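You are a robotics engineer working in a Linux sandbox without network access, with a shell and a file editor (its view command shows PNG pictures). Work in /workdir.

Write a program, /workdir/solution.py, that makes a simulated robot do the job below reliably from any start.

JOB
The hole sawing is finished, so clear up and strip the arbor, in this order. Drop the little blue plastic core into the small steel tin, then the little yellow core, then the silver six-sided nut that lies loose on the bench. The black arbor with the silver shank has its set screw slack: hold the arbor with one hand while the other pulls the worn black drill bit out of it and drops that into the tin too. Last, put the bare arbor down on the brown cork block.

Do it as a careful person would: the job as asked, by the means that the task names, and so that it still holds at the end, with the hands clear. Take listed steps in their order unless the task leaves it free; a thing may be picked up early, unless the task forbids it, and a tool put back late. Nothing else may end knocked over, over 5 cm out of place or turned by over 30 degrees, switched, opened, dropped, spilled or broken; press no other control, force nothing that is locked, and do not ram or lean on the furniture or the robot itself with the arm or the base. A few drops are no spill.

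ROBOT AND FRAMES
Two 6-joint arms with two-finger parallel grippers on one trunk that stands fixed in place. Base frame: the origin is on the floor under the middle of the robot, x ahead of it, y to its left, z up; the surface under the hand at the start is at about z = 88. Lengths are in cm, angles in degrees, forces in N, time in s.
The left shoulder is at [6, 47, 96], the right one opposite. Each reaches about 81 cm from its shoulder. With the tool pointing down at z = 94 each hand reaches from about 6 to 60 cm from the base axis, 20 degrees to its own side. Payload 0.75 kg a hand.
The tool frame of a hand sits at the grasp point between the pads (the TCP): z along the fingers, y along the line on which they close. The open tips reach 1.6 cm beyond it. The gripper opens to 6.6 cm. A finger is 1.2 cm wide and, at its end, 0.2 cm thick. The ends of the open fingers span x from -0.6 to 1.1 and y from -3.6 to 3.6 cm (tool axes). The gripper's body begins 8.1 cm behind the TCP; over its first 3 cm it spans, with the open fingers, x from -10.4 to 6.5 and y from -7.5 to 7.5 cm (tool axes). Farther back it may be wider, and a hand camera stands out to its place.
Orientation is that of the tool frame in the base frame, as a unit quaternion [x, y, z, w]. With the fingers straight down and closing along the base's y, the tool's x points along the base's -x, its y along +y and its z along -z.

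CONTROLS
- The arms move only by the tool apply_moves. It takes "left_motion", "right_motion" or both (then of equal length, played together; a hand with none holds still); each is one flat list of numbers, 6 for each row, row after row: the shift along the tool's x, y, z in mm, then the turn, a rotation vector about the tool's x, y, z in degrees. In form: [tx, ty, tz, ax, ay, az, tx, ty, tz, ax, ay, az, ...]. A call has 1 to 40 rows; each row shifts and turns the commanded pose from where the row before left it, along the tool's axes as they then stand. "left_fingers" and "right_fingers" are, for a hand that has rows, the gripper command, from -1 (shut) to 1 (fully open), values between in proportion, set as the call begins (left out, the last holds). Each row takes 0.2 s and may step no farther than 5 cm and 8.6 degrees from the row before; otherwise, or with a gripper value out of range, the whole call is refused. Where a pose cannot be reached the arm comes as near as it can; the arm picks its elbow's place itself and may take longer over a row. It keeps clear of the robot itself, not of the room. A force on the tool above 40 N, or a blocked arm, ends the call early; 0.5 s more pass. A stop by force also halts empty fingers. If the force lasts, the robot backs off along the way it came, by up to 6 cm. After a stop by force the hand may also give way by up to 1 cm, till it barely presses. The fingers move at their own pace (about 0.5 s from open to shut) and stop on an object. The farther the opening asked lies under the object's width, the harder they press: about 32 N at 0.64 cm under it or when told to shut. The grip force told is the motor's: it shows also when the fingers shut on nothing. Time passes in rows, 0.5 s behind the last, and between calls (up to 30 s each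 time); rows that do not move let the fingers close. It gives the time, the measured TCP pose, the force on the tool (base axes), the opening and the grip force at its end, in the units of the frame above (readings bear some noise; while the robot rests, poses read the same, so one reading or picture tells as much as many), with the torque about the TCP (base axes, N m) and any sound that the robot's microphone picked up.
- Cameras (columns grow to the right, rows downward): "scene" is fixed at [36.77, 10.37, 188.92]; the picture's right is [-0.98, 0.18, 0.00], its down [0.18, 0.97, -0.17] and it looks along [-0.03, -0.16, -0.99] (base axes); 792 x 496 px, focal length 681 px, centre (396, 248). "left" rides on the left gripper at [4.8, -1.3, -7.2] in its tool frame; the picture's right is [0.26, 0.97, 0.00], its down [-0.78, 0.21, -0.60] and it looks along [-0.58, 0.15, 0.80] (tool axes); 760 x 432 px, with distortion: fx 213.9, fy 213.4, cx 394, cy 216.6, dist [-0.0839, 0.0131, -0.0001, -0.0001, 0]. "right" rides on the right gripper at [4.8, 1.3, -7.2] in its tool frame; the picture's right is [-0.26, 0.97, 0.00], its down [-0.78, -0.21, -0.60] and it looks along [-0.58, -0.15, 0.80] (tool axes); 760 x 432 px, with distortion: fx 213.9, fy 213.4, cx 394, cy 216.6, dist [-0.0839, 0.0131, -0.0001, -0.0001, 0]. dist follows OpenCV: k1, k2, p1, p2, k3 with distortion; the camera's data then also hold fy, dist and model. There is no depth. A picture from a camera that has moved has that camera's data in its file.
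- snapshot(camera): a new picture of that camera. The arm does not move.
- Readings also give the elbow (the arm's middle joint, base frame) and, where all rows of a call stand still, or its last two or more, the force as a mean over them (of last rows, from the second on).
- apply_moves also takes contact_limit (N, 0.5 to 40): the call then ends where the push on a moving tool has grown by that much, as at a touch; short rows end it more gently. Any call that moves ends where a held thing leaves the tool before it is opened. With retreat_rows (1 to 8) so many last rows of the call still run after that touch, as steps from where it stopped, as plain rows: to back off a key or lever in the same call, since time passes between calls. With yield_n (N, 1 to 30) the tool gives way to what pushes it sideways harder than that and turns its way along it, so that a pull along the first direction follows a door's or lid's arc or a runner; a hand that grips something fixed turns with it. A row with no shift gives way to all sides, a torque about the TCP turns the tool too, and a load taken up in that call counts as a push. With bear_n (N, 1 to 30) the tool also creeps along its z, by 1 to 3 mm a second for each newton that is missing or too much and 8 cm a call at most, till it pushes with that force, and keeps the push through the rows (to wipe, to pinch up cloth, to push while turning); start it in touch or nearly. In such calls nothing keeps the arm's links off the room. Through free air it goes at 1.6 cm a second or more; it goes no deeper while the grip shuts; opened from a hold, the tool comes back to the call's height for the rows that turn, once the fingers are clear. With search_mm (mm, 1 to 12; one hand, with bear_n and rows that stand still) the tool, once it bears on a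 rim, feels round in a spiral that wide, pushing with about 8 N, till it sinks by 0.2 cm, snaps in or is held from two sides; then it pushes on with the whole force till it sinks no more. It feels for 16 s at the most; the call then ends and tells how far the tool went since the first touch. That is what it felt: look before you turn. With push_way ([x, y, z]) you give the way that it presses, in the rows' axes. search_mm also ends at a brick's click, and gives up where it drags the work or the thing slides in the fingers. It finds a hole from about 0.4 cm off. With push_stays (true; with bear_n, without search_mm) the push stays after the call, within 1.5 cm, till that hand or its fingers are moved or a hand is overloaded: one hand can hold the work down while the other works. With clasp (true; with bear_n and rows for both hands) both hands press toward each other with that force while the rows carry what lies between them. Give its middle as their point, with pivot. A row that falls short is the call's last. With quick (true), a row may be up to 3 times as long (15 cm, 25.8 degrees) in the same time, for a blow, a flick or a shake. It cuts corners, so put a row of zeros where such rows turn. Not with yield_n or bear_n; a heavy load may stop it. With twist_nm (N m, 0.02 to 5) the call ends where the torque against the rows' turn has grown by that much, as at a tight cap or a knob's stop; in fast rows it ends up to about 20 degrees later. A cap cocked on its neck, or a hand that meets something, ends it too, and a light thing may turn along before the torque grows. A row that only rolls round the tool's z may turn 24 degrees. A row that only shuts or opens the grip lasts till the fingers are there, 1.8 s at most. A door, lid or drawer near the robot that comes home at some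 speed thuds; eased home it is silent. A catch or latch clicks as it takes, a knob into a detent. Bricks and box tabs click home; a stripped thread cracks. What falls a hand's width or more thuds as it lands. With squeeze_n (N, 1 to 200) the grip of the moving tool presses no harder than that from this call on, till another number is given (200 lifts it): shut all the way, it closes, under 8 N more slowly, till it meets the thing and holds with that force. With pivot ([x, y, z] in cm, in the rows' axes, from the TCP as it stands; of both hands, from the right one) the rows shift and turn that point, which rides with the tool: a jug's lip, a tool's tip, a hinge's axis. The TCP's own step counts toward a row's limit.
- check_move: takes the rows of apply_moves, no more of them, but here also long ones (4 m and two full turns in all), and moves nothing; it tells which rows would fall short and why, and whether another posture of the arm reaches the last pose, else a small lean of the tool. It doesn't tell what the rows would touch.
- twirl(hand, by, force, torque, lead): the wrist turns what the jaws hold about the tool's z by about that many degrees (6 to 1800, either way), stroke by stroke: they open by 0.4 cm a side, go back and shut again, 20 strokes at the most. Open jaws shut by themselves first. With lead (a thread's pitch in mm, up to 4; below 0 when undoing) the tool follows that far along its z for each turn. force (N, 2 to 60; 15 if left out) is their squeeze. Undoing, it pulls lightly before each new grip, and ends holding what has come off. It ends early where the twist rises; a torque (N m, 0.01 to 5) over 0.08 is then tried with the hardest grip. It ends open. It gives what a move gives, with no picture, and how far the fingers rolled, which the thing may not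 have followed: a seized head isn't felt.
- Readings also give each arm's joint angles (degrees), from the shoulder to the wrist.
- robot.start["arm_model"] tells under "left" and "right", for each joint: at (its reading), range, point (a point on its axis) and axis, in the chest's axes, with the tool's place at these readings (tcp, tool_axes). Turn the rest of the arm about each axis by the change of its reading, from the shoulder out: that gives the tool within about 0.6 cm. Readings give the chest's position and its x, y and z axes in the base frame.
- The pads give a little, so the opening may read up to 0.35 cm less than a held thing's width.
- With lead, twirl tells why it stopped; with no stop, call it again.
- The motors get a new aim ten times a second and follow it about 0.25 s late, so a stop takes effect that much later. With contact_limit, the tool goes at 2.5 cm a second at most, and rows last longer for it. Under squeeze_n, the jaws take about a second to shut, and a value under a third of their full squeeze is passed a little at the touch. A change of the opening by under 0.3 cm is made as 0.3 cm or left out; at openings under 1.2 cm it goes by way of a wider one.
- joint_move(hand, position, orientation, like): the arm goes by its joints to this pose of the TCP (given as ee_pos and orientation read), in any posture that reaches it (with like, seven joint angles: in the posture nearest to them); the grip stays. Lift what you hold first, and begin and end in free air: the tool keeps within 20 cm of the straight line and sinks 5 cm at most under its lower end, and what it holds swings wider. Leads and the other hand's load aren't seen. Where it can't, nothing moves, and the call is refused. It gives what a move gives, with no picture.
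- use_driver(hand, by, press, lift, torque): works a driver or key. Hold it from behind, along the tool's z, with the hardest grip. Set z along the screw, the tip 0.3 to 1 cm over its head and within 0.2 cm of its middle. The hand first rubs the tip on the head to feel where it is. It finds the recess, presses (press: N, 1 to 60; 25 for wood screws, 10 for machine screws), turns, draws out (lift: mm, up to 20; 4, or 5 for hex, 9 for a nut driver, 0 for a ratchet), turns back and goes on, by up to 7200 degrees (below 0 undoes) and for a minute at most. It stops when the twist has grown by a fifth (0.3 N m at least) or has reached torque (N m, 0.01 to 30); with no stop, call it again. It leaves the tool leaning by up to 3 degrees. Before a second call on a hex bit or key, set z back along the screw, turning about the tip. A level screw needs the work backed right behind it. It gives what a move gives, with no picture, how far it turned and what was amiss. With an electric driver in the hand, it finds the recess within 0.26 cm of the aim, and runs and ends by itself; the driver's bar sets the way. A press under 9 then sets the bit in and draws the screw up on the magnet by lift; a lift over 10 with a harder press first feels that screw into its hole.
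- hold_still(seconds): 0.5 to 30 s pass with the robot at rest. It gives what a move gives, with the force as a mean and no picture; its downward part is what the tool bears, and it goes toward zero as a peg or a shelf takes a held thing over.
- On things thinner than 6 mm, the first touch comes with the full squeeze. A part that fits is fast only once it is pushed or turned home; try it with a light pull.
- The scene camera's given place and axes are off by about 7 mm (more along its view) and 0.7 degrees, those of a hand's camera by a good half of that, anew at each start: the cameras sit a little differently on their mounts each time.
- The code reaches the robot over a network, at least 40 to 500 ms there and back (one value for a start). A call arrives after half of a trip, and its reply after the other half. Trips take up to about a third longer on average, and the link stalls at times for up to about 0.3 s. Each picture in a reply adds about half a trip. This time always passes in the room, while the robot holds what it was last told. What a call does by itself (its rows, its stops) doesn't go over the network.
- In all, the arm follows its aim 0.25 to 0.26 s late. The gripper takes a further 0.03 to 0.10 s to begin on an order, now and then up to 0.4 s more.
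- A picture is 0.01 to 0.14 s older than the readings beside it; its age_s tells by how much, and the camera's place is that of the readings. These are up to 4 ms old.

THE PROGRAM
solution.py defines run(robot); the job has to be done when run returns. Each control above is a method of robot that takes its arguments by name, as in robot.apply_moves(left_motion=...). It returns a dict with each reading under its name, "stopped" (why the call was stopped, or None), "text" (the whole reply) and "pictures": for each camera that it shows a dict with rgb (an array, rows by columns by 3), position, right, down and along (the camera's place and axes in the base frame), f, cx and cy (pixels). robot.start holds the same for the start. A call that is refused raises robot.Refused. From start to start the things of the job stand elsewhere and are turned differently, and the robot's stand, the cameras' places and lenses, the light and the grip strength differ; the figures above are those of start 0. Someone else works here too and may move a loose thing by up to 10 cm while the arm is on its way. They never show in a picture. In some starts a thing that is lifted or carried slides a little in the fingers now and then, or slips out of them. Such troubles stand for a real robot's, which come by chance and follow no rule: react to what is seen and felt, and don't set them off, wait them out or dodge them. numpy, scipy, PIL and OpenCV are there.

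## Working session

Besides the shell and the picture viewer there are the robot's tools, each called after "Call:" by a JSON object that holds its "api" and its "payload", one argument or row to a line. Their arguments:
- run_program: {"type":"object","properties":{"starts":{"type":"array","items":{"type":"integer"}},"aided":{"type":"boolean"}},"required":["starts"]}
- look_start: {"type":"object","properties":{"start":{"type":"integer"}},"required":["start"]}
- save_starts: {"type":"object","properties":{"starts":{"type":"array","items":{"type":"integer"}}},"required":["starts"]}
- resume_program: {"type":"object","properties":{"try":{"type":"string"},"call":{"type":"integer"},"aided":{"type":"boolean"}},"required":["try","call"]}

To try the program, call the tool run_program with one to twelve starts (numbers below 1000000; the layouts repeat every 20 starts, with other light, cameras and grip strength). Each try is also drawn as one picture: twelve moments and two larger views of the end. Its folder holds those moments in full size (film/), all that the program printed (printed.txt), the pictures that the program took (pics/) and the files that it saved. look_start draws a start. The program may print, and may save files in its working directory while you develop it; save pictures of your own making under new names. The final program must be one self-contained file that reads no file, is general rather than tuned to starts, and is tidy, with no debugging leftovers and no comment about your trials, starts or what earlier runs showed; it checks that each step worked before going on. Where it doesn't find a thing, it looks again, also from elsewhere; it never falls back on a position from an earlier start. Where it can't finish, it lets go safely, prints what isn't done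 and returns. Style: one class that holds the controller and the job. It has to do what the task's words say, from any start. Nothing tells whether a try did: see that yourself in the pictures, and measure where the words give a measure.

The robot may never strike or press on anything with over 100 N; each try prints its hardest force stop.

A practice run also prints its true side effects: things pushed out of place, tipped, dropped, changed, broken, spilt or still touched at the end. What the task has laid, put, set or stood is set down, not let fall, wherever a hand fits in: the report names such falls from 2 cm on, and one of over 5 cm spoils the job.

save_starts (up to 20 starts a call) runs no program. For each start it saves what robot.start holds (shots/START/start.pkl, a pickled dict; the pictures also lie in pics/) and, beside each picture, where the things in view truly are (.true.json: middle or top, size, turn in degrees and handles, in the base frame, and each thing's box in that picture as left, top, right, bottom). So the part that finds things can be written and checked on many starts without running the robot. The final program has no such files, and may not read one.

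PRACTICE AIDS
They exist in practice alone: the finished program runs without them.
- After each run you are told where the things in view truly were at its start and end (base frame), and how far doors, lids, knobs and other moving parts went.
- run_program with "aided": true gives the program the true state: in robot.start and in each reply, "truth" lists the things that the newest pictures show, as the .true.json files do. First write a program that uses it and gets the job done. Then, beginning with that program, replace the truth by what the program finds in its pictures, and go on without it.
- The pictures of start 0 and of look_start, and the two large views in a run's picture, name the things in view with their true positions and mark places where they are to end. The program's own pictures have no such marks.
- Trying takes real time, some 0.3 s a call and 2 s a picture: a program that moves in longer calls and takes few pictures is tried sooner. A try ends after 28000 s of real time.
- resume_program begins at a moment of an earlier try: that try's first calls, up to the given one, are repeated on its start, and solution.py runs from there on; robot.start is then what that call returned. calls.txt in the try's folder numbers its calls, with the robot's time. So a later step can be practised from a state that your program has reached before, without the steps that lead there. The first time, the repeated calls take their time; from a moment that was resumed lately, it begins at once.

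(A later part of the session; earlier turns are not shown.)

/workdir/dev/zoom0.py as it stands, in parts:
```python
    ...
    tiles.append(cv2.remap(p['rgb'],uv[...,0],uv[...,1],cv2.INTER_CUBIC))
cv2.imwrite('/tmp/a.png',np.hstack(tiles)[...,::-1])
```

Call:
{"api": "run_program", "payload": {
  "starts": [0,7],
  "aided": true
}}

```text
start 0: the program ran to its end; ended at 44 s after 43 calls; force stops 0; side effects: none; picture: runs/003_start0/film.png
truly, at the start (base frame, cm): plastic core offcut middle [34.6, -10.8, 89.0], turned 109.0 degrees; small tin middle [56.2, -21.9, 91.0], turned 9.0 degrees; plastic core offcut middle [45.0, -27.5, 89.0], turned 12.0 degrees; arbor nut middle [29.9, -11.9, 88.3], turned -174.0 degrees; drill arbor middle [50.0, -9.0, 89.4], turned 0.0 degrees; worn pilot drill bit middle [50.0, -13.3, 90.2], turned 0.0 degrees; sanding block middle [34.9, 15.5, 89.5], turned 140.0 degrees; arbor set screw middle [50.0, -9.5, 90.9], turned to 540.0 degrees (shut 0.0, open 540.0); nut middle [55.5, -23.7, 88.8], turned 49.0 degrees; nut middle [55.0, -20.4, 88.8], turned 29.0 degrees; nut middle [58.1, -21.6, 88.8], turned 9.0 degrees; steel washer middle [60.0, 0.0, 88.1], turned -90.0 degrees; yellow carriage wheel middle [65.0, -34.0, 89.5], turned 0.0 degrees; loose bearing's inner race middle [60.0, 19.0, 88.5], turned to -0.0 degrees (shut 0.0, open 360.0); ball bearing middle [60.0, 19.0, 88.5], turned -90.0 degrees; fixings drawer middle [48.8, -31.0, 74.9], slid to 0.0 (shut 0.0, open 34.0)
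truly, at the end (base frame, cm): plastic core offcut middle [34.6, -10.8, 89.0], turned 109.0 degrees; small tin middle [56.2, -21.9, 91.0], turned 9.0 degrees; plastic core offcut middle [45.0, -27.5, 89.0], turned 12.0 degrees; arbor nut middle [29.9, -11.9, 88.3], turned -174.0 degrees; drill arbor middle [50.0, -9.0, 89.4], turned 0.0 degrees; worn pilot drill bit middle [50.0, -13.3, 90.2], turned 0.0 degrees; sanding block middle [34.9, 15.5, 89.5], turned 140.0 degrees; loose bearing's inner race middle [60.0, 19.0, 88.5], turned to -0.0 degrees (shut 0.0, open 360.0); ball bearing middle [60.0, 19.0, 88.5], turned -90.0 degrees; bit drawer middle [48.8, 21.0, 74.9], slid to 0.0 (shut 0.0, open 34.0); arbor set screw middle [50.0, -9.5, 90.9], turned to 540.0 degrees (shut 0.0, open 540.0); steel washer middle [60.0, 0.0, 88.1], turned -90.0 degrees; white carriage wheel middle [62.0, 29.0, 89.5], turned -90.0 degrees; steel washer middle [61.2, -3.7, 88.1], turned -90.0 degrees; steel washer middle [60.0, -7.4, 88.1], turned -90.0 degrees; red screwdriver middle [71.3, 7.1, 89.3], turned -72.0 degrees
truly, parts that move: arbor set screw turns from 0 (shut) to 540 (open) degrees: 540 at the start, 540 to 540 on the way, 540 at the end; loose bearing's inner race turns from 0 (shut) to 360 (open) degrees: -0 at the start, -0 to -0 on the way, -0 at the end; fixings drawer slides from 0 (shut) to 340 (open) mm: 0 at the start, 0 to 0 on the way, 0 at the end; bit drawer slides from 0 (shut) to 340 (open) mm: 0 at the start, 0 to 0 on the way, 0 at the end
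l go [ 22.  32. 110.] err [ 0.21 -0.22 -0.42] [-0.3  0.1 -0.1] F [6.4, -8.5, 7.5] w 6.59 0.2 
r go [ 22. -32. 110.] err [ 0.38  0.18 -0.62] [-0.5  0.3  0. ] F [7.7, 6.0, 5.9] w 6.59 0.1 
r go [ 34.6 -10.8 102. ] err [-0.18 -0.13 -0.4 ] [-0.  -0.3 -0.7] F [-9.4, -13.4, -6.6] w 6.59 0.0 
r go [ 34.6 -10.8  96. ] err [-0.06  0.02  0.38] [ 0.1 -0.5 -0.3] F [-0.7, 1.3, 5.1] w 4.4 0.0 
r go [ 34.6 -10.8  92.5] err [-0.09 -0.08  0.11] [ 0.1 -0.5 -0.3] F [0.4, 1.6, 5.1] w 4.4 0.0 
r go [ 34.6 -10.8 102. ] err [-0.06 -0.17 -1.99] [-1.8  1.2 -0.3] F [0.7, 0.7, -7.5] w 4.4 0.0 
r go [ 45.  -27.5 102. ] err [-0.11  0.08 -1.31] [-0.5  1.4  0.1] F [-3.8, -0.6, -5.3] w 6.59 0.0 
r go [ 45.  -27.5  96. ] err [-0.07 -0.04  0.02] [ 0.4 -0.4  0.1] F [1.8, 1.2, 4.9] w 4.4 0.0 
r go [ 45.  -27.5  92.5] err [ 0.   -0.06  0.19] [ 0.5 -0.5  0.1] F [0.9, 1.1, 5.5] w 4.4 0.2 
r go [ 45.  -27.5 102. ] err [ 0.03 -0.01 -1.87] [-0.6  1.7  0.1] F [1.6, 0.4, -7.3] w 4.4 0.0 
r go [ 29.9 -11.9 102. ] err [-0.01 -0.04 -0.59] [-0.4 -0.1 -0.2] F [-6.6, -9.8, -6.2] w 6.59 0.0 
r go [ 29.9 -11.9  96. ] err [0.06 0.25 0.12] [ 0.2 -0.4 -0.1] F [1.2, 0.9, 5.1] w 4.4 0.0 
r go [ 29.9 -11.9  92.5] err [0.08 0.19 0.23] [ 0.3 -0.5 -0.2] F [0.1, 1.7, 5.4] w 4.4 0.0 
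r go [ 29.9 -11.9 102. ] err [-0.02 -0.04 -1.75] [-1.6  0.8 -0.2] F [1.5, 2.1, -7.2] w 4.4 0.1 
r go [ 56.2 -21.9 106. ] err [-0.2  -0.08 -0.28] [-0.2 -0.   0.3] F [-19.4, -9.5, -9.5] w 1.9 0.1 
r go [ 56.2 -21.9  99. ] err [-0.07 -0.02 -1.93] [-1.   1.5  0.3] F [19.7, 10.2, 2.0] w 1.9 0.0 
r go [ 56.2 -21.9 104. ] err [-0.06 -0.24 -2.1 ] [-0.9  1.5  0.1] F [-2.6, -0.8, -6.6] w 1.9 0.1 
r go [ 50.  -9. 102.] err [ 0.1  -0.23 -0.16] [-0.1  0.1 -0.4] F [-22.2, -15.8, -9.2] w 6.58 0.2 
r go [50. -9. 96.] err [ 0.09 -0.26 -2.36] [-1.5  1.9 -0.2] F [24.4, 17.3, 2.2] w 4.38 0.1 
r go [50.  -9.  93.5] err [ 0.11 -0.24 -1.77] [-1.2  1.4 -0.2] F [19.1, 12.7, 1.6] w 4.38 0.1 
r go [ 50.  -9. 104.] err [ 0.11 -0.23 -0.79] [-0.3  0.2 -0.1] F [-20.0, -14.9, -7.9] w 4.38 0.1 
r go [ 22. -32. 110.] err [ 0.4   0.24 -0.24] [0.  0.  0.5] F [8.0, 6.5, 6.0] w 0.0 24.8 
l go [ 34.9  15.5 105. ] err [-0.32  0.51 -0.17] [-0.5 -0.1  0.7] F [-12.4, 12.7, -7.9] w 2.4 0.0 
l go [34.9 15.5 97. ] err [ 0.15 -0.09  0.39] [-0.7 -0.3  0.3] F [2.4, -1.6, 5.8] w 2.4 0.1

start 7: the program ran to its end; ended at 40 s after 43 calls; force stops 0; side effects: none; picture: runs/003_start7/film.png
truly, at the start (base frame, cm): plastic core offcut middle [37.6, -1.3, 89.0], turned -128.0 degrees; small tin middle [47.9, -22.4, 91.0], turned 115.0 degrees; plastic core offcut middle [38.6, -6.0, 89.0], turned 110.0 degrees; arbor nut middle [26.2, 2.4, 88.3], turned 4.0 degrees; drill arbor middle [45.0, -4.0, 89.4], turned 0.0 degrees; worn pilot drill bit middle [45.0, -8.3, 90.2], turned 0.0 degrees; sanding block middle [48.8, 14.4, 89.5], turned -35.0 degrees; nut middle [47.1, -20.7, 88.8], turned 115.0 degrees; nut middle [49.8, -22.6, 88.8], turned 155.0 degrees; steel washer middle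 [55.0, -2.4, 88.1], turned -90.0 degrees; steel washer middle [55.0, 5.0, 88.1], turned -90.0 degrees; yellow carriage wheel middle [60.0, -29.0, 89.5], turned 0.0 degrees; steel washer middle [56.2, 1.3, 88.1], turned -90.0 degrees; ball bearing middle [55.0, 24.0, 88.5], turned -90.0 degrees; loose bearing's inner race middle [55.0, 24.0, 88.5], turned to -0.0 degrees (shut 0.0, open 360.0); fixings drawer middle [43.8, -26.0, 74.9], slid to 0.0 (shut 0.0, open 34.0)
truly, at the end (base frame, cm): plastic core offcut middle [43.5, 3.5, 89.0], turned -121.0 degrees; small tin middle [47.9, -22.4, 91.0], turned 115.0 degrees; plastic core offcut middle [38.6, -6.0, 89.0], turned 110.0 degrees; arbor nut middle [26.2, 2.4, 88.3], turned 4.0 degrees; drill arbor middle [45.0, -4.0, 89.4], turned 0.0 degrees; worn pilot drill bit middle [45.0, -8.3, 90.2], turned 0.0 degrees; sanding block middle [48.8, 14.4, 89.5], turned -35.0 degrees; ball bearing middle [55.0, 24.0, 88.5], turned -90.0 degrees; loose bearing's inner race middle [55.0, 24.0, 88.5], turned to -0.0 degrees (shut 0.0, open 360.0); steel washer middle [55.0, 5.0, 88.1], turned -90.0 degrees; steel washer middle [56.2, 1.3, 88.1], turned -90.0 degrees; red screwdriver middle [66.3, 12.1, 89.3], turned -72.0 degrees; steel washer middle [55.0, -2.4, 88.1], turned -90.0 degrees; arbor set screw middle [45.0, -4.5, 90.9], turned to 540.0 degrees (shut 0.0, open 540.0); white carriage wheel middle [57.0, 34.0, 89.5], turned -90.0 degrees; bit drawer middle [43.8, 26.0, 74.9], slid to 0.0 (shut 0.0, open 34.0)
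truly, parts that move: loose bearing's inner race turns from 0 (shut) to 360 (open) degrees: -0 at the start, -0 to -0 on the way, -0 at the end; fixings drawer slides from 0 (shut) to 340 (open) mm: 0 at the start, 0 to 0 on the way, 0 at the end; bit drawer slides from 0 (shut) to 340 (open) mm: 0 at the start, 0 to 0 on the way, 0 at the end; arbor set screw turns from 0 (shut) to 540 (open) degrees: 540 at the start, 540 to 540 on the way, 540 at the end
l go [ 22.  32. 110.] err [ 0.14 -0.11 -0.51] [-0.2  0.2  0.2] F [7.2, -7.8, 7.2] w 6.6 0.1 
r go [ 22. -32. 110.] err [ 0.28  0.17 -0.41] [ 0.2  0.1 -0.2] F [6.5, 7.3, 6.2] w 6.6 0.0 
r go [ 37.6  -1.3 102. ] err [ 0.05 -0.01 -0.05] [ 0.2 -0.  -0.5] F [-15.1, -23.3, -10.5] w 6.6 0.0 
r go [37.6 -1.3 96. ] err [ 0.07  0.   -2.12] [-1.5  1.1 -0.2] F [18.5, 25.5, 2.3] w 4.39 0.0 
r go [37.6 -1.3 92.5] err [ 0.07 -0.01 -1.49] [-1.   0.7 -0.2] F [14.2, 19.0, 2.2] w 4.39 0.0 
r go [ 37.6  -1.3 102. ] err [ 0.    0.01 -0.14] [ 0.3 -0.2 -0. ] F [-15.4, -23.6, -9.6] w 4.39 0.0 
r go [ 38.6  -6.  102. ] err [-0.05  0.43 -1.88] [-1.   0.9  0.3] F [18.8, 24.4, 8.3] w 6.6 0.1 
r go [38.6 -6.  96. ] err [-0.11  0.18 -1.71] [-1.2  1.1  0.1] F [15.6, 19.6, 3.4] w 4.39 0.2 
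r go [38.6 -6.  92.5] err [-0.16  0.08 -1.21] [-0.7  0.8  0.1] F [12.5, 13.9, 2.6] w 4.39 0.1 
r go [ 38.6  -6.  102. ] err [-0.14  0.2  -0.66] [-0.1  0.3  0.2] F [-12.5, -16.0, -7.4] w 4.39 0.1 
r go [ 26.2   2.4 102. ] err [ 0.12 -0.26 -0.1 ] [ 0.3 -0.2 -0.2] F [-10.9, -26.2, -9.8] w 6.6 0.1 
r go [26.2  2.4 96. ] err [ 0.15  0.03 -1.66] [-1.4  0.3 -0.2] F [10.2, 24.1, 2.9] w 4.39 0.1 
r go [26.2  2.4 92.5] err [ 0.2   0.04 -1.15] [-0.8 -0.  -0.2] F [7.0, 17.2, 2.4] w 4.39 0.0 
r go [ 26.2   2.4 102. ] err [ 0.11  0.1  -0.17] [ 0.3 -0.4 -0.1] F [-9.7, -25.6, -10.0] w 4.39 0.0 
r go [ 47.9 -22.4 106. ] err [-0.21  0.16 -0.31] [0.4 0.1 0.1] F [-19.8, -11.2, -10.4] w 1.9 0.0 
r go [ 47.9 -22.4  99. ] err [ 0.09  0.25 -0.7 ] [ 0.3  0.8 -0. ] F [10.4, 5.3, 4.6] w 1.9 0.2 
r go [ 47.9 -22.4 104. ] err [-0.09  0.14 -1.36] [0.1 1.1 0.1] F [-8.2, -4.4, -7.0] w 1.9 0.1 
r go [ 45.  -4. 102.] err [ 0.12 -0.21 -0.15] [ 0.1  0.4 -0.6] F [-20.7, -17.9, -8.8] w 6.6 0.0 
r go [45. -4. 96.] err [ 0.12 -0.22 -1.4 ] [-0.9  1.3 -0.3] F [16.3, 14.5, 2.7] w 4.39 0.1 
r go [45.  -4.  93.5] err [ 0.13 -0.13 -0.67] [-0.4  0.6 -0.3] F [11.2, 9.8, 3.7] w 4.39 0.1 
r go [ 45.  -4. 104.] err [-0.12 -0.09 -0.03] [0.4 0.2 0. ] F [-18.3, -18.1, -9.2] w 4.39 0.0 
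r go [ 22. -32. 110.] err [ 0.08  0.28 -0.41] [0.3 0.1 0.6] F [5.3, 7.2, 5.8] w 0.0 24.9 
l go [ 48.8  14.4 105. ] err [-0.56  0.24  0.24] [-0.7 -0.3  0.7] F [-11.3, 9.1, -4.9] w 2.41 0.1 
l go [48.8 14.4 97. ] err [-0.31  0.12 -1.58] [0.6 1.4 0.8] F [24.0, -18.6, 3.4] w 2.41 0.1
```

```bash
cd /workdir; cat > dev/mont.py <<'E'
import sys,glob,cv2,numpy as np
def montage(ims,cols,scale=1.0,out='/tmp/a.png',labels=None):
    ims=[cv2.resize(i,None,fx=scale,fy=scale,interpolation=cv2.INTER_AREA if scale<1 else cv2.INTER_CUBIC) for i in ims]
    h=max(i.shape[0] for i in ims);w=max(i.shape[1] for i in ims)
    M=np.zeros((-(-len(ims)//cols)*h,cols*w,3),np.uint8)
    for k,i in enumerate(ims):
        if i.ndim==2:i=np.dstack([i]*3)
        i=np.ascontiguousarray(i)
        if labels: cv2.putText(i,str(labels[k]),(2,12),0,0.42,(0,255,255),1)
        M[k//cols*h:k//cols*h+i.shape[0],k%cols*w:k%cols*w+i.shape[1]]=i
    cv2.imwrite(out,M)
if __name__=='__main__':
    cols=int(sys.argv[1]);sc=float(sys.argv[2]);fs=sys.argv[3:]
    montage([cv2.imread(f) for f in fs],cols,sc,labels=[f.split('/')[-1][:-4] for f in fs])
E
ls runs/003_start0/pics/*.png; python3 dev/mont.py 3 0.7 $(ls runs/003_start0/pics/*right.png | tail -15)
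```

```text
runs/003_start0/pics/000_left.png
runs/003_start0/pics/000_right.png
runs/003_start0/pics/000_scene.png
runs/003_start0/pics/003_scene.png
runs/003_start0/pics/005_right.png
runs/003_start0/pics/007_right.png
runs/003_start0/pics/009_right.png
runs/003_start0/pics/013_right.png
runs/003_start0/pics/015_right.png
runs/003_start0/pics/018_right.png
runs/003_start0/pics/022_right.png
runs/003_start0/pics/024_right.png
runs/003_start0/pics/026_right.png
runs/003_start0/pics/030_right.png
runs/003_start0/pics/032_right.png
runs/003_start0/pics/036_right.png
runs/003_start0/pics/038_right.png
runs/003_start0/pics/040_right.png
runs/003_start0/pics/044_right.png
runs/003_start0/pics/046_left.png
runs/003_start0/pics/048_left.png
runs/003_start0/pics/049_scene.png
```

View /tmp/a.png

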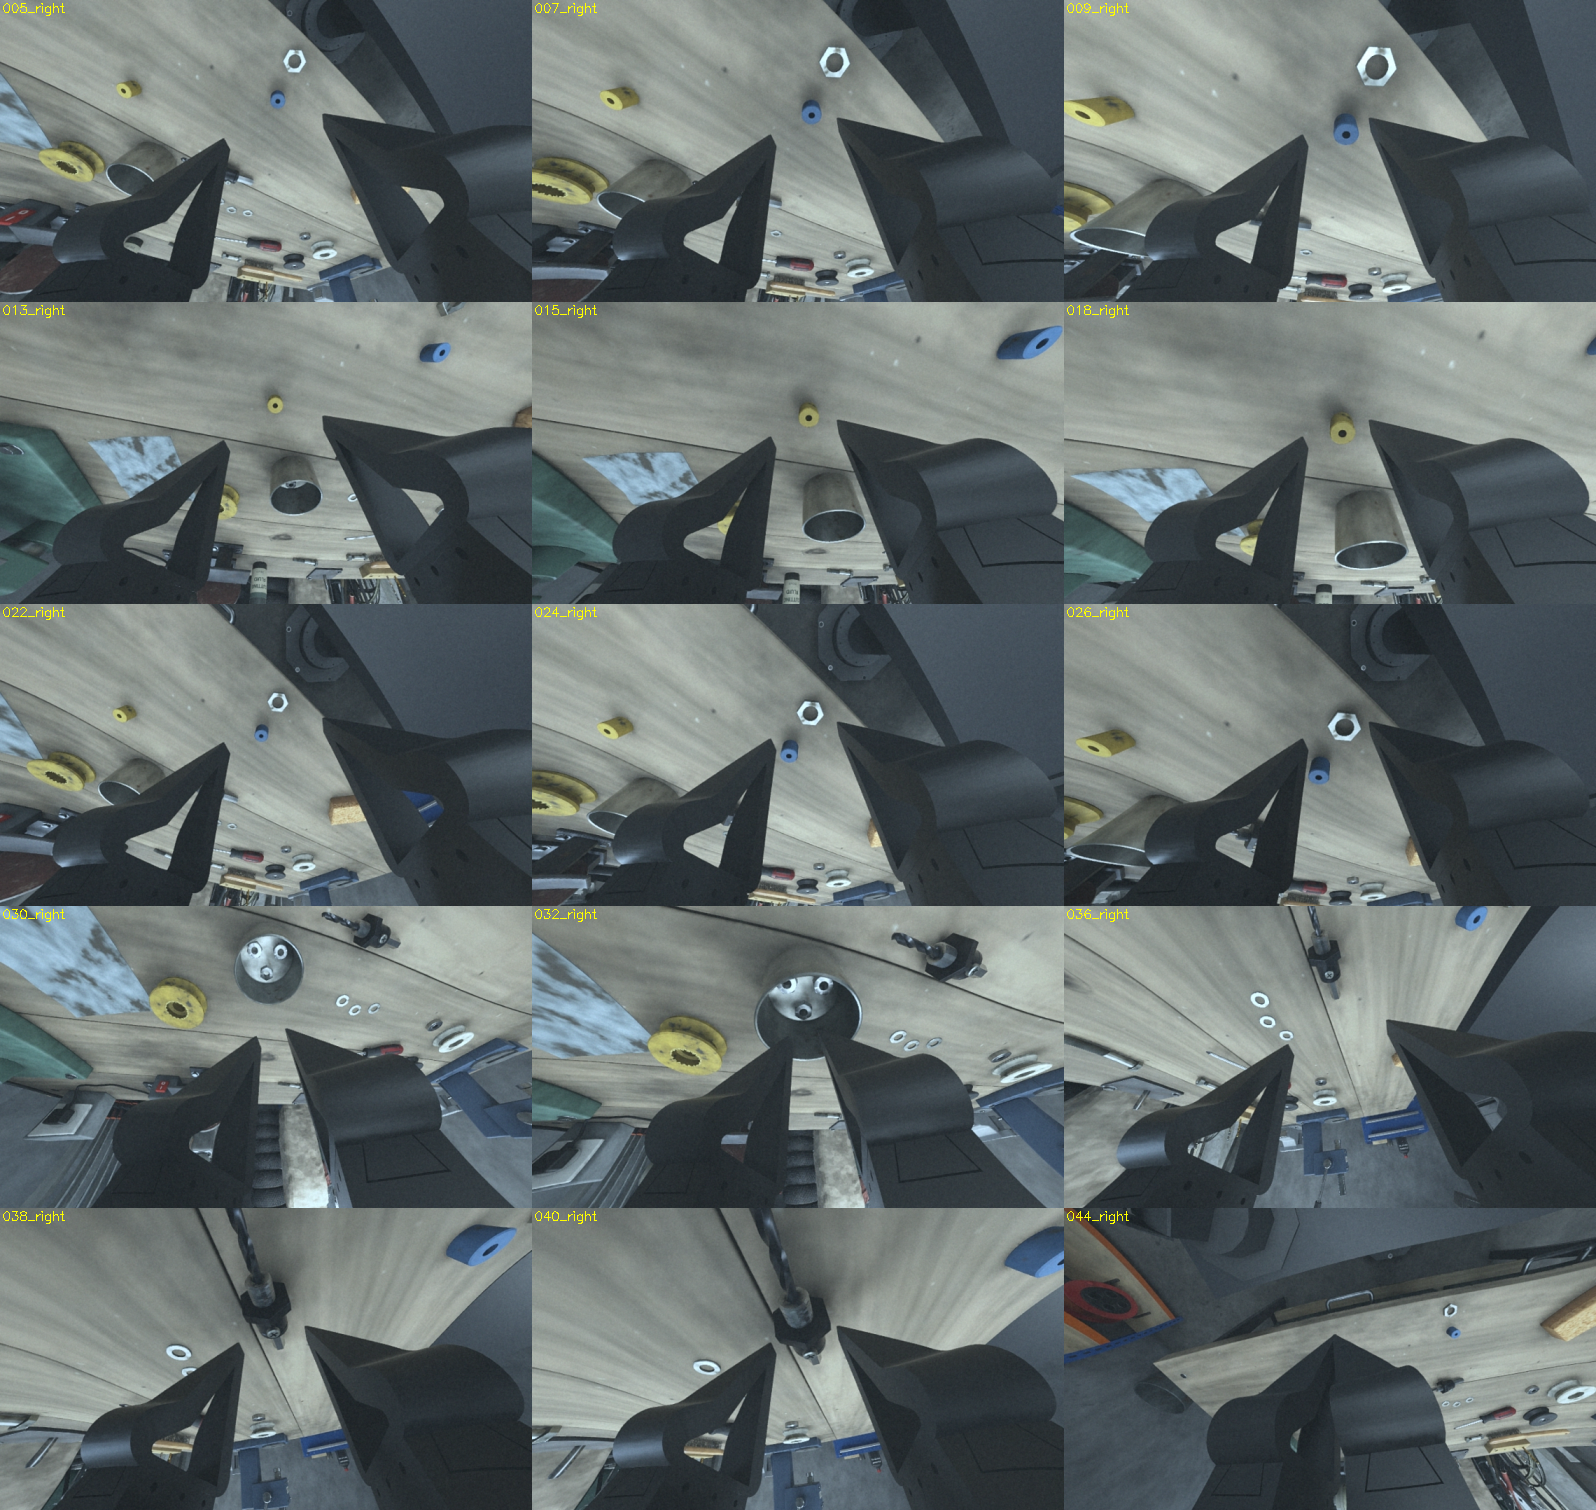

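```bash
cd /workdir; cat > dev/tips.py <<'E'
import pickle,cv2,numpy as np,sys
sys.path.insert(0,'dev')
from mont import montage
from scipy.spatial.transform import Rotation as Ro
ims=[]
for i in range(0,12):
    s=pickle.load(open(f'shots/{i}/start.pkl','rb'))
    for h in ['right']:
        p=s['pictures'][h];R=Ro.from_quat(s[h+'_orientation']).as_matrix();t=np.array(s[h+'_ee_pos'])
        if i<3: print(np.round(R.T@(p['position']-t),2),np.round(R.T@np.stack([p['right'],p['down'],p['along']],1),3).T.tolist(),p['f'],p['cx'],p['dist'])
        im=(255*(p['rgb'][140:240,290:500,::-1]/255.)**0.6).astype(np.uint8)
        ims.append(im)
montage(ims,3,2.5)
E
python3 dev/tips.py
```

```text
[ 4.82  1.21 -7.25] [[-0.256, 0.967, -0.0], [-0.776, -0.206, -0.597], [-0.577, -0.153, 0.803]] 213.9 394.0 [-0.0839  0.0131 -0.0001 -0.0001  0.    ]
[ 4.8   1.23 -7.26] [[-0.256, 0.967, 0.003], [-0.776, -0.204, -0.597], [-0.576, -0.155, 0.802]] 213.9 394.0 [-0.0839  0.0131 -0.0001 -0.0001  0.    ]
[ 4.82  1.36 -7.26] [[-0.257, 0.967, 0.001], [-0.776, -0.206, -0.596], [-0.576, -0.153, 0.803]] 213.9 394.0 [-0.0839  0.0131 -0.0001 -0.0001  0.    ]
```

View /tmp/a.png

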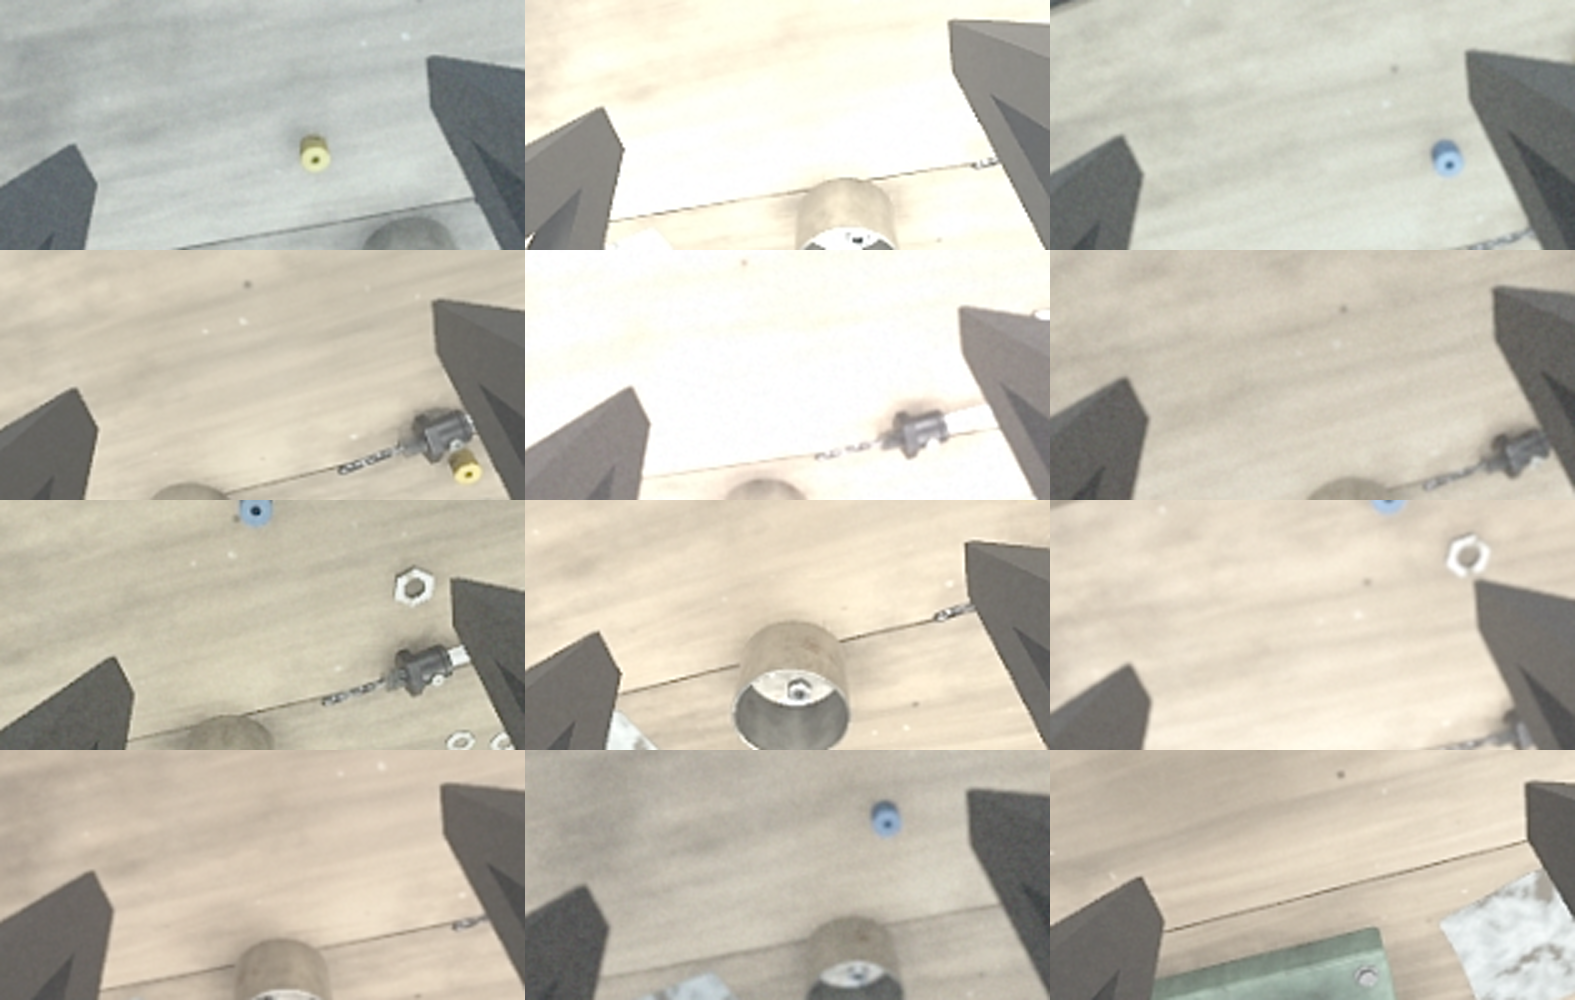

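```bash
cd /workdir; python3 - <<'E'
import pickle,cv2,numpy as np,sys
sys.path.insert(0,'dev')
from mont import montage
L=[]
for i in range(20):
    s=pickle.load(open(f'shots/{i}/start.pkl','rb'))
    o=[]
    for h in ['left','right']:
        im=s['pictures'][h]['rgb'];m=np.median(im[150:230,340:440].reshape(-1,3),0);o.append(m.astype(int).tolist())
        L.append((m.sum(),im[...,::-1],f'{i}{h}'))
    print(i,o,end=' | ')
L.sort(key=lambda t:t[0])
S=L[:3]+L[-3:]
montage([a[1] for a in S],3,0.7,labels=[a[2] for a in S])
E
```

```text
0 [[195, 187, 166], [160, 168, 162]] | 1 [[223, 200, 168], [255, 255, 235]] | 2 [[226, 206, 173], [190, 194, 175]] | 3 [[128, 126, 112], [189, 176, 150]] | 4 [[223, 211, 185], [255, 255, 252]] | 5 [[199, 184, 159], [185, 174, 152]] | 6 [[208, 194, 165], [173, 164, 135]] | 7 [[179, 160, 131], [218, 197, 163]] | 8 [[207, 191, 164], [227, 209, 180]] | 9 [[224, 199, 164], [187, 165, 140]] | 10 [[213, 188, 159], [160, 151, 134]] | 11 [[226, 194, 159], [180, 164, 140]] | 12 [[205, 184, 152], [201, 180, 147]] | 13 [[113, 101, 86], [160, 153, 132]] | 14 [[185, 159, 126], [182, 158, 129]] | 15 [[229, 216, 186], [254, 244, 215]] | 16 [[187, 166, 143], [202, 182, 152]] | 17 [[187, 173, 146], [184, 167, 140]] | 18 [[193, 182, 164], [181, 171, 155]] | 19 [[253, 243, 209], [202, 184, 159]] | 
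```

View /tmp/a.png

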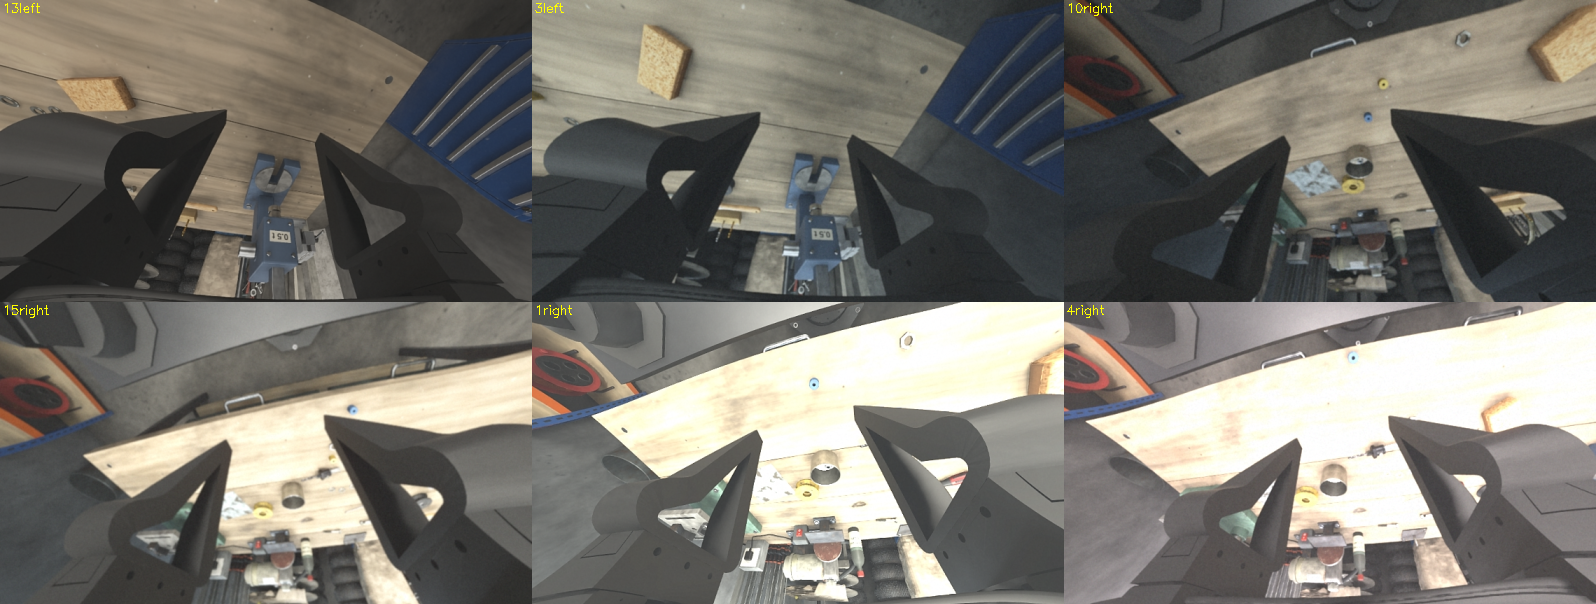

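```bash
cd /workdir; cat > dev/geo.py <<'E'
import numpy as np,cv2,pickle,json
from scipy.spatial.transform import Rotation as Ro
from scipy.optimize import least_squares
class Cam:
    def __init__(s,p):
        s.rgb=p['rgb'];s.pos=np.array(p['position'],float)
        s.R=Ro.from_matrix(np.stack([p['right'],p['down'],p['along']],1)).as_matrix()
        s.f=np.array([p['f'],p.get('fy',p['f'])]);s.c=np.array([p['cx'],p['cy']]);s.k=np.array(p.get('dist',[0,0]))[:2]
    def moved(s,d,about):
        import copy;o=copy.copy(s);Q=Ro.from_rotvec(d[3:],degrees=True).as_matrix()
        o.R=Q@s.R;o.pos=about+Q@(s.pos-about)+d[:3];return o
    def project(s,X):
        d=(np.asarray(X,float)-s.pos)@s.R;q=d[...,:2]/np.maximum(d[...,2:],1e-3);r=np.minimum((q**2).sum(-1,keepdims=True),9)
        return s.c+s.f*q*(1+s.k[0]*r+s.k[1]*r*r)
    def ray(s,uv):
        d=(np.asarray(uv,float)-s.c)/s.f;q=d.copy()
        for _ in range(12):
            r=(q**2).sum(-1,keepdims=True);q=d/(1+s.k[0]*r+s.k[1]*r*r)
        return np.concatenate([q,np.ones_like(q[...,:1])],-1)@s.R.T
    def hit(s,uv,z):
        d=s.ray(uv);return s.pos+d*((z-s.pos[2])/d[...,2:])
    def ortho(s,c,half,z,ppc,img=None):
        a=np.arange(-half,half,1/ppc);g=np.stack(np.meshgrid(c[0]+a,c[1]+a,indexing='ij'),-1)
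        uv=s.project(np.concatenate([g,np.full(g.shape[:2]+(1,),z)],-1)).astype(np.float32)
        return cv2.remap(s.rgb if img is None else img,uv[...,0],uv[...,1],cv2.INTER_LINEAR)
def woodmask(rgb,ref):
    f=cv2.GaussianBlur(rgb.astype(np.float32),(0,0),1)+1;c=f/f.sum(-1,keepdims=True);rc=ref/ref.sum()
    l=f.sum(-1)/ref.sum()
    return (np.linalg.norm(c-rc,axis=-1)<0.03)&(l>0.45)&(l<1.4)
def band(o,m,s1,s2):
    g=np.log(o.astype(np.float32).mean(-1)+5);m=m.astype(np.float32)
    B=lambda s:cv2.GaussianBlur(g*m,(0,0),s)/(cv2.GaussianBlur(m,(0,0),s)+1e-4)
    return (B(s1)-B(s2))*m
def scene_true(cam,things):
    "refine scene camera on true places of small things"
    g=cam.rgb.astype(np.float32);X=[];U=[];sh=np.zeros(2)
    for t in sorted(things,key=lambda t:t['name']!='ball bearing'):
        if t['name'] not in('plastic core offcut','steel washer','arbor nut','ball bearing') or 'box' not in t: continue
        b=t['box'];X.append(t['centre']);U.append([(b[0]+b[2])/2,(b[1]+b[3])/2])
    for t in things:
        if t['name'] in('yellow carriage wheel','white carriage wheel','small tin') and 'box' in t:
            b=t['box'];X.append(t['centre']);U.append([(b[0]+b[2])/2,(b[1]+b[3])/2])
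    X=np.array(X);U=np.array(U)-0.5
    f=lambda d:np.r_[((cam.moved(d,cam.pos).project(X)-U)/0.4).ravel(),d[:3]/0.6,d[3:]/0.5]
    r=least_squares(f,np.zeros(6),loss='soft_l1');return cam.moved(r.x,cam.pos),r.x
def register(hand,scene,tcp,half=16,ppc=5):
    c=tcp[:2];ref=scene.ortho(c,half,88,ppc)
    rm=woodmask(ref,np.median(scene.ortho([46,0],14,88,3).reshape(-1,3),0));rm=cv2.erode(rm.astype(np.uint8),np.ones((5,5)))>0
    hm=woodmask(hand.rgb,np.median(hand.ortho(c,4,88,3).reshape(-1,3),0)).astype(np.uint8);hm=cv2.erode(cv2.morphologyEx(hm,cv2.MORPH_CLOSE,np.ones((5,5))),np.ones((11,11)))
    img=np.dstack([cv2.GaussianBlur(hand.rgb,(0,0),1.2).astype(np.float32),hm.astype(np.float32)])
    def res(d,s1,s2):
        o=hand.moved(d,tcp).ortho(c,half,88,ppc,img);m=(o[...,3]>0.99)&rm
        a=band(o[...,:3],m,s1,s2);b=band(ref,m,s1,s2)
        return (a/np.sqrt((a*a).sum()+1e-9)-b/np.sqrt((b*b).sum()+1e-9))[::2,::2].ravel()
    best=None
    for d0 in [np.zeros(6)]+[np.r_[0,0,0,v] for v in np.r_[np.eye(3),-np.eye(3)]*4]:
        d=d0.copy()
        for s1,s2 in[(4,16),(2,8),(1,5)]:
            for it in range(5):
                r=res(d,s1,s2);st=np.r_[.1,.1,.1,.3,.3,.3]
                J=np.stack([(res(d+st*e,s1,s2)-r) for e in np.eye(6)],1)
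                d=d-1.5*st*np.linalg.solve(J.T@J+1e-5*np.eye(6),J.T@r)
        q=1-(res(d,1,5)**2).sum()/2
        if best is None or q>best[0]:best=(q,d)
        if q>0.75:break
    return best
E
cat > dev/reg1.py <<'E'
import sys;sys.path.insert(0,'dev')
from geo import *
np.set_printoptions(precision=2,suppress=True,linewidth=150)
for run in sys.argv[1:]:
    L=pickle.load(open(f'runs/{run}/log.pkl','rb'));n=int(run.split('start')[1])
    th=json.load(open(f'shots/{n}/pics/000_scene.true.json'))['things']
    sc,d=scene_true(Cam(L[1][1]['pictures']['scene']),th);print(run,'scene err',d)
    for tag,r,m in L[2:]:
        h=list(r['pictures'])[0]
        if h=='scene' or tag=='shut':continue
        tcp=np.array(m[h+'_ee_pos']);q,d=register(Cam(r['pictures'][h]),sc,tcp)
        print(h[0],tag,tcp,'q %.2f'%q,d)
E
time python3 dev/reg1.py 003_start0 003_start7
```

```text
003_start0 scene err [ 0.18  0.2   1.02 -0.13 -0.29  0.36]
r core [ 34.42 -10.93 101.6 ] q 0.97 [ 0.3  -0.52  0.17 -0.37  4.07  1.33]
r core [ 34.54 -10.78  96.38] q 0.87 [ 0.22  1.16  0.46 -2.09  5.25  0.3 ]
r core [ 34.51 -10.88  92.61] q 0.81 [-0.13  1.4   0.18 -0.57  3.22  0.66]
r core [ 44.89 -27.42 100.69] q 0.97 [-0.4   0.01 -0.14  0.91  1.89  1.35]
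r core [ 44.93 -27.54  96.02] q 0.90 [ 0.67  2.13 -0.61 -1.99  4.78 -1.19]
r core [ 45.   -27.56  92.69] q 0.90 [ 0.37  0.79  0.14 -1.06  6.39 -0.79]
r nut [ 29.89 -11.94 101.41] q 0.98 [ 0.26 -0.47  0.17 -0.63  3.84  1.26]
r nut [ 29.96 -11.65  96.12] q 0.82 [0.03 0.27 0.2  0.1  3.02 1.67]
r nut [ 29.98 -11.71  92.73] q 0.77 [ 0.01  0.85  0.3   0.14  2.21 -0.29]
r tin [ 56.   -21.98 105.72] q 0.89 [ 0.52  0.1  -0.21 -0.79  4.39  1.62]
r tin [ 56.13 -21.92  97.07] q 0.91 [ 0.15  0.86  0.47 -0.86  4.09 -0.08]
r arbor [ 50.1   -9.23 101.84] q 0.88 [ 0.93  0.59  0.16  0.82  6.06 -0.18]
r arbor [50.09 -9.26 93.64] q 0.88 [ 0.19  1.13  0.09 -0.47  3.24  0.14]
r arbor [50.11 -9.24 91.73] q 0.86 [ 0.22  0.78  0.28 -0.72  2.74 -0.03]
l cork [ 34.58  16.01 104.83] q 1.00 [0. 0. 0. 0. 0. 0.]
l cork [35.05 15.41 97.39] q 1.00 [ 0.32 -0.5  -0.62  2.06  1.32 -1.07]
003_start7 scene err [-0.13  0.38 -0.61  0.11  0.32 -0.07]
r core [ 37.65  -1.31 101.95] q 0.86 [ 1.51 -0.35 -0.08  0.88  3.22 -1.06]
r core [37.67 -1.3  93.88] q 0.83 [ 0.57  0.3   0.05 -0.15  1.58  1.44]
r core [37.67 -1.31 91.01] q 0.81 [ 0.65  0.34  0.   -0.48  2.38  1.66]
r core [ 38.55  -5.57 100.12] q 0.93 [ 1.31  0.81  0.41 -3.68  3.14 -3.06]
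r core [38.49 -5.82 94.29] q 0.84 [ 0.9   0.36  0.18 -1.03  1.77  1.06]
r core [38.44 -5.92 91.29] q 0.86 [ 0.52  0.54  0.45 -1.52  2.19  0.64]
r nut [ 26.32   2.14 101.9 ] q 0.97 [ 1.13  0.19  0.59 -1.59  1.53 -2.95]
r nut [26.35  2.43 94.34] q 0.83 [ 0.72  1.39  0.3   0.42  1.27 -0.44]
r nut [26.4   2.44 91.35] q 0.79 [ 0.35  0.93  0.62 -1.71  2.87 -1.29]
r tin [ 47.69 -22.24 105.69] q 0.85 [ 1.1  -0.28 -0.06  2.67  3.15 -1.57]
r tin [ 47.99 -22.15  98.3 ] q 0.75 [ 1.78 -0.24 -0.3   1.92  3.2   1.18]
r arbor [ 45.12  -4.21 101.85] q 0.89 [ 0.79 -0.1  -0.4   1.71  2.49  0.81]
r arbor [45.12 -4.22 94.6 ] q 0.91 [ 0.57  0.52  0.17 -0.77  4.7   0.21]
r arbor [45.13 -4.13 92.83] q 0.84 [ 0.88  0.56  0.15 -1.21  3.03  1.35]
l cork [ 48.24  14.64 105.24] q 0.78 [ 1.15  0.36  1.45 -1.97  3.32 -4.17]
l cork [48.49 14.52 95.42] q 0.81 [ 0.46 -0.12  1.82  0.86  3.32 -4.51]
real	0m18.194s
user	0m17.768s
sys	0m0.290s
```

Call:
{"api": "save_starts", "payload": {
  "starts": [20,21,22,23,24,25,26,27,28,29,30,31,32,33,34,35,36,37,38,39]
}}

```text
shots/20: start.pkl, pics/000_scene.true.json, pics/000_right.true.json, pics/000_left.true.json
shots/21: start.pkl, pics/000_scene.true.json, pics/000_right.true.json, pics/000_left.true.json
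shots/22: start.pkl, pics/000_scene.true.json, pics/000_right.true.json, pics/000_left.true.json
shots/23: start.pkl, pics/000_scene.true.json, pics/000_right.true.json, pics/000_left.true.json
shots/24: start.pkl, pics/000_scene.true.json, pics/000_right.true.json, pics/000_left.true.json
shots/25: start.pkl, pics/000_scene.true.json, pics/000_right.true.json, pics/000_left.true.json
shots/26: start.pkl, pics/000_scene.true.json, pics/000_right.true.json, pics/000_left.true.json
shots/27: start.pkl, pics/000_scene.true.json, pics/000_right.true.json, pics/000_left.true.json
shots/28: start.pkl, pics/000_scene.true.json, pics/000_right.true.json, pics/000_left.true.json
shots/29: start.pkl, pics/000_scene.true.json, pics/000_right.true.json, pics/000_left.true.json
shots/30: start.pkl, pics/000_scene.true.json, pics/000_right.true.json, pics/000_left.true.json
shots/31: start.pkl, pics/000_scene.true.json, pics/000_right.true.json, pics/000_left.true.json
shots/32: start.pkl, pics/000_scene.true.json, pics/000_right.true.json, pics/000_left.true.json
shots/33: start.pkl, pics/000_scene.true.json, pics/000_right.true.json, pics/000_left.true.json
shots/34: start.pkl, pics/000_scene.true.json, pics/000_right.true.json, pics/000_left.true.json
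shots/35: start.pkl, pics/000_scene.true.json, pics/000_right.true.json, pics/000_left.true.json
shots/36: start.pkl, pics/000_scene.true.json, pics/000_right.true.json, pics/000_left.true.json
shots/37: start.pkl, pics/000_scene.true.json, pics/000_right.true.json, pics/000_left.true.json
shots/38: start.pkl, pics/000_scene.true.json, pics/000_right.true.json, pics/000_left.true.json
shots/39: start.pkl, pics/000_scene.true.json, pics/000_right.true.json, pics/000_left.true.json
```

Call:
{"api": "save_starts", "payload": {
  "starts": [40,41,42,43,44,45,46,47,48,49,50,51,52,53,54,55,56,57,58,59]
}}

```text
shots/40: start.pkl, pics/000_scene.true.json, pics/000_right.true.json, pics/000_left.true.json
shots/41: start.pkl, pics/000_scene.true.json, pics/000_right.true.json, pics/000_left.true.json
shots/42: start.pkl, pics/000_scene.true.json, pics/000_right.true.json, pics/000_left.true.json
shots/43: start.pkl, pics/000_scene.true.json, pics/000_right.true.json, pics/000_left.true.json
shots/44: start.pkl, pics/000_scene.true.json, pics/000_right.true.json, pics/000_left.true.json
shots/45: start.pkl, pics/000_scene.true.json, pics/000_right.true.json, pics/000_left.true.json
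shots/46: start.pkl, pics/000_scene.true.json, pics/000_right.true.json, pics/000_left.true.json
shots/47: start.pkl, pics/000_scene.true.json, pics/000_right.true.json, pics/000_left.true.json
shots/48: start.pkl, pics/000_scene.true.json, pics/000_right.true.json, pics/000_left.true.json
shots/49: start.pkl, pics/000_scene.true.json, pics/000_right.true.json, pics/000_left.true.json
shots/50: start.pkl, pics/000_scene.true.json, pics/000_right.true.json, pics/000_left.true.json
shots/51: start.pkl, pics/000_scene.true.json, pics/000_right.true.json, pics/000_left.true.json
shots/52: start.pkl, pics/000_scene.true.json, pics/000_right.true.json, pics/000_left.true.json
shots/53: start.pkl, pics/000_scene.true.json, pics/000_right.true.json, pics/000_left.true.json
shots/54: start.pkl, pics/000_scene.true.json, pics/000_right.true.json, pics/000_left.true.json
shots/55: start.pkl, pics/000_scene.true.json, pics/000_right.true.json, pics/000_left.true.json
shots/56: start.pkl, pics/000_scene.true.json, pics/000_right.true.json, pics/000_left.true.json
shots/57: start.pkl, pics/000_scene.true.json, pics/000_right.true.json, pics/000_left.true.json
shots/58: start.pkl, pics/000_scene.true.json, pics/000_right.true.json, pics/000_left.true.json
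shots/59: start.pkl, pics/000_scene.true.json, pics/000_right.true.json, pics/000_left.true.json
```

```bash
cd /workdir; cat > dev/zoom1.py <<'E'
import sys;sys.path.insert(0,'dev')
from geo import *
from mont import montage
ims=[];lab=[]
for i in range(60):
    s=pickle.load(open(f'shots/{i}/start.pkl','rb'));cam=Cam(s['pictures']['scene'])
    T={t['name']:t for t in json.load(open(f'shots/{i}/pics/000_scene.true.json'))['things']}
    for n in ['arbor nut','steel washer']:
        if n in T:
            b=T[n]['box'];c=cam.hit([(b[0]+b[2])/2-.5,(b[1]+b[3])/2-.5],88.4)
            ims.append(cam.ortho(c,2.4,88.4,20)[...,::-1])
        else: ims.append(np.zeros((96,96,3),np.uint8))
        lab.append(i)
montage(ims,16,1,labels=lab)
E
python3 dev/zoom1.py
```

```text
Traceback (most recent call last):
  File "/workdir/dev/zoom1.py", line 10, in <module>
    b=T[n]['box'];c=cam.hit([(b[0]+b[2])/2-.5,(b[1]+b[3])/2-.5],88.4)
      ~~~~^^^^^^^
KeyError: 'box'
```

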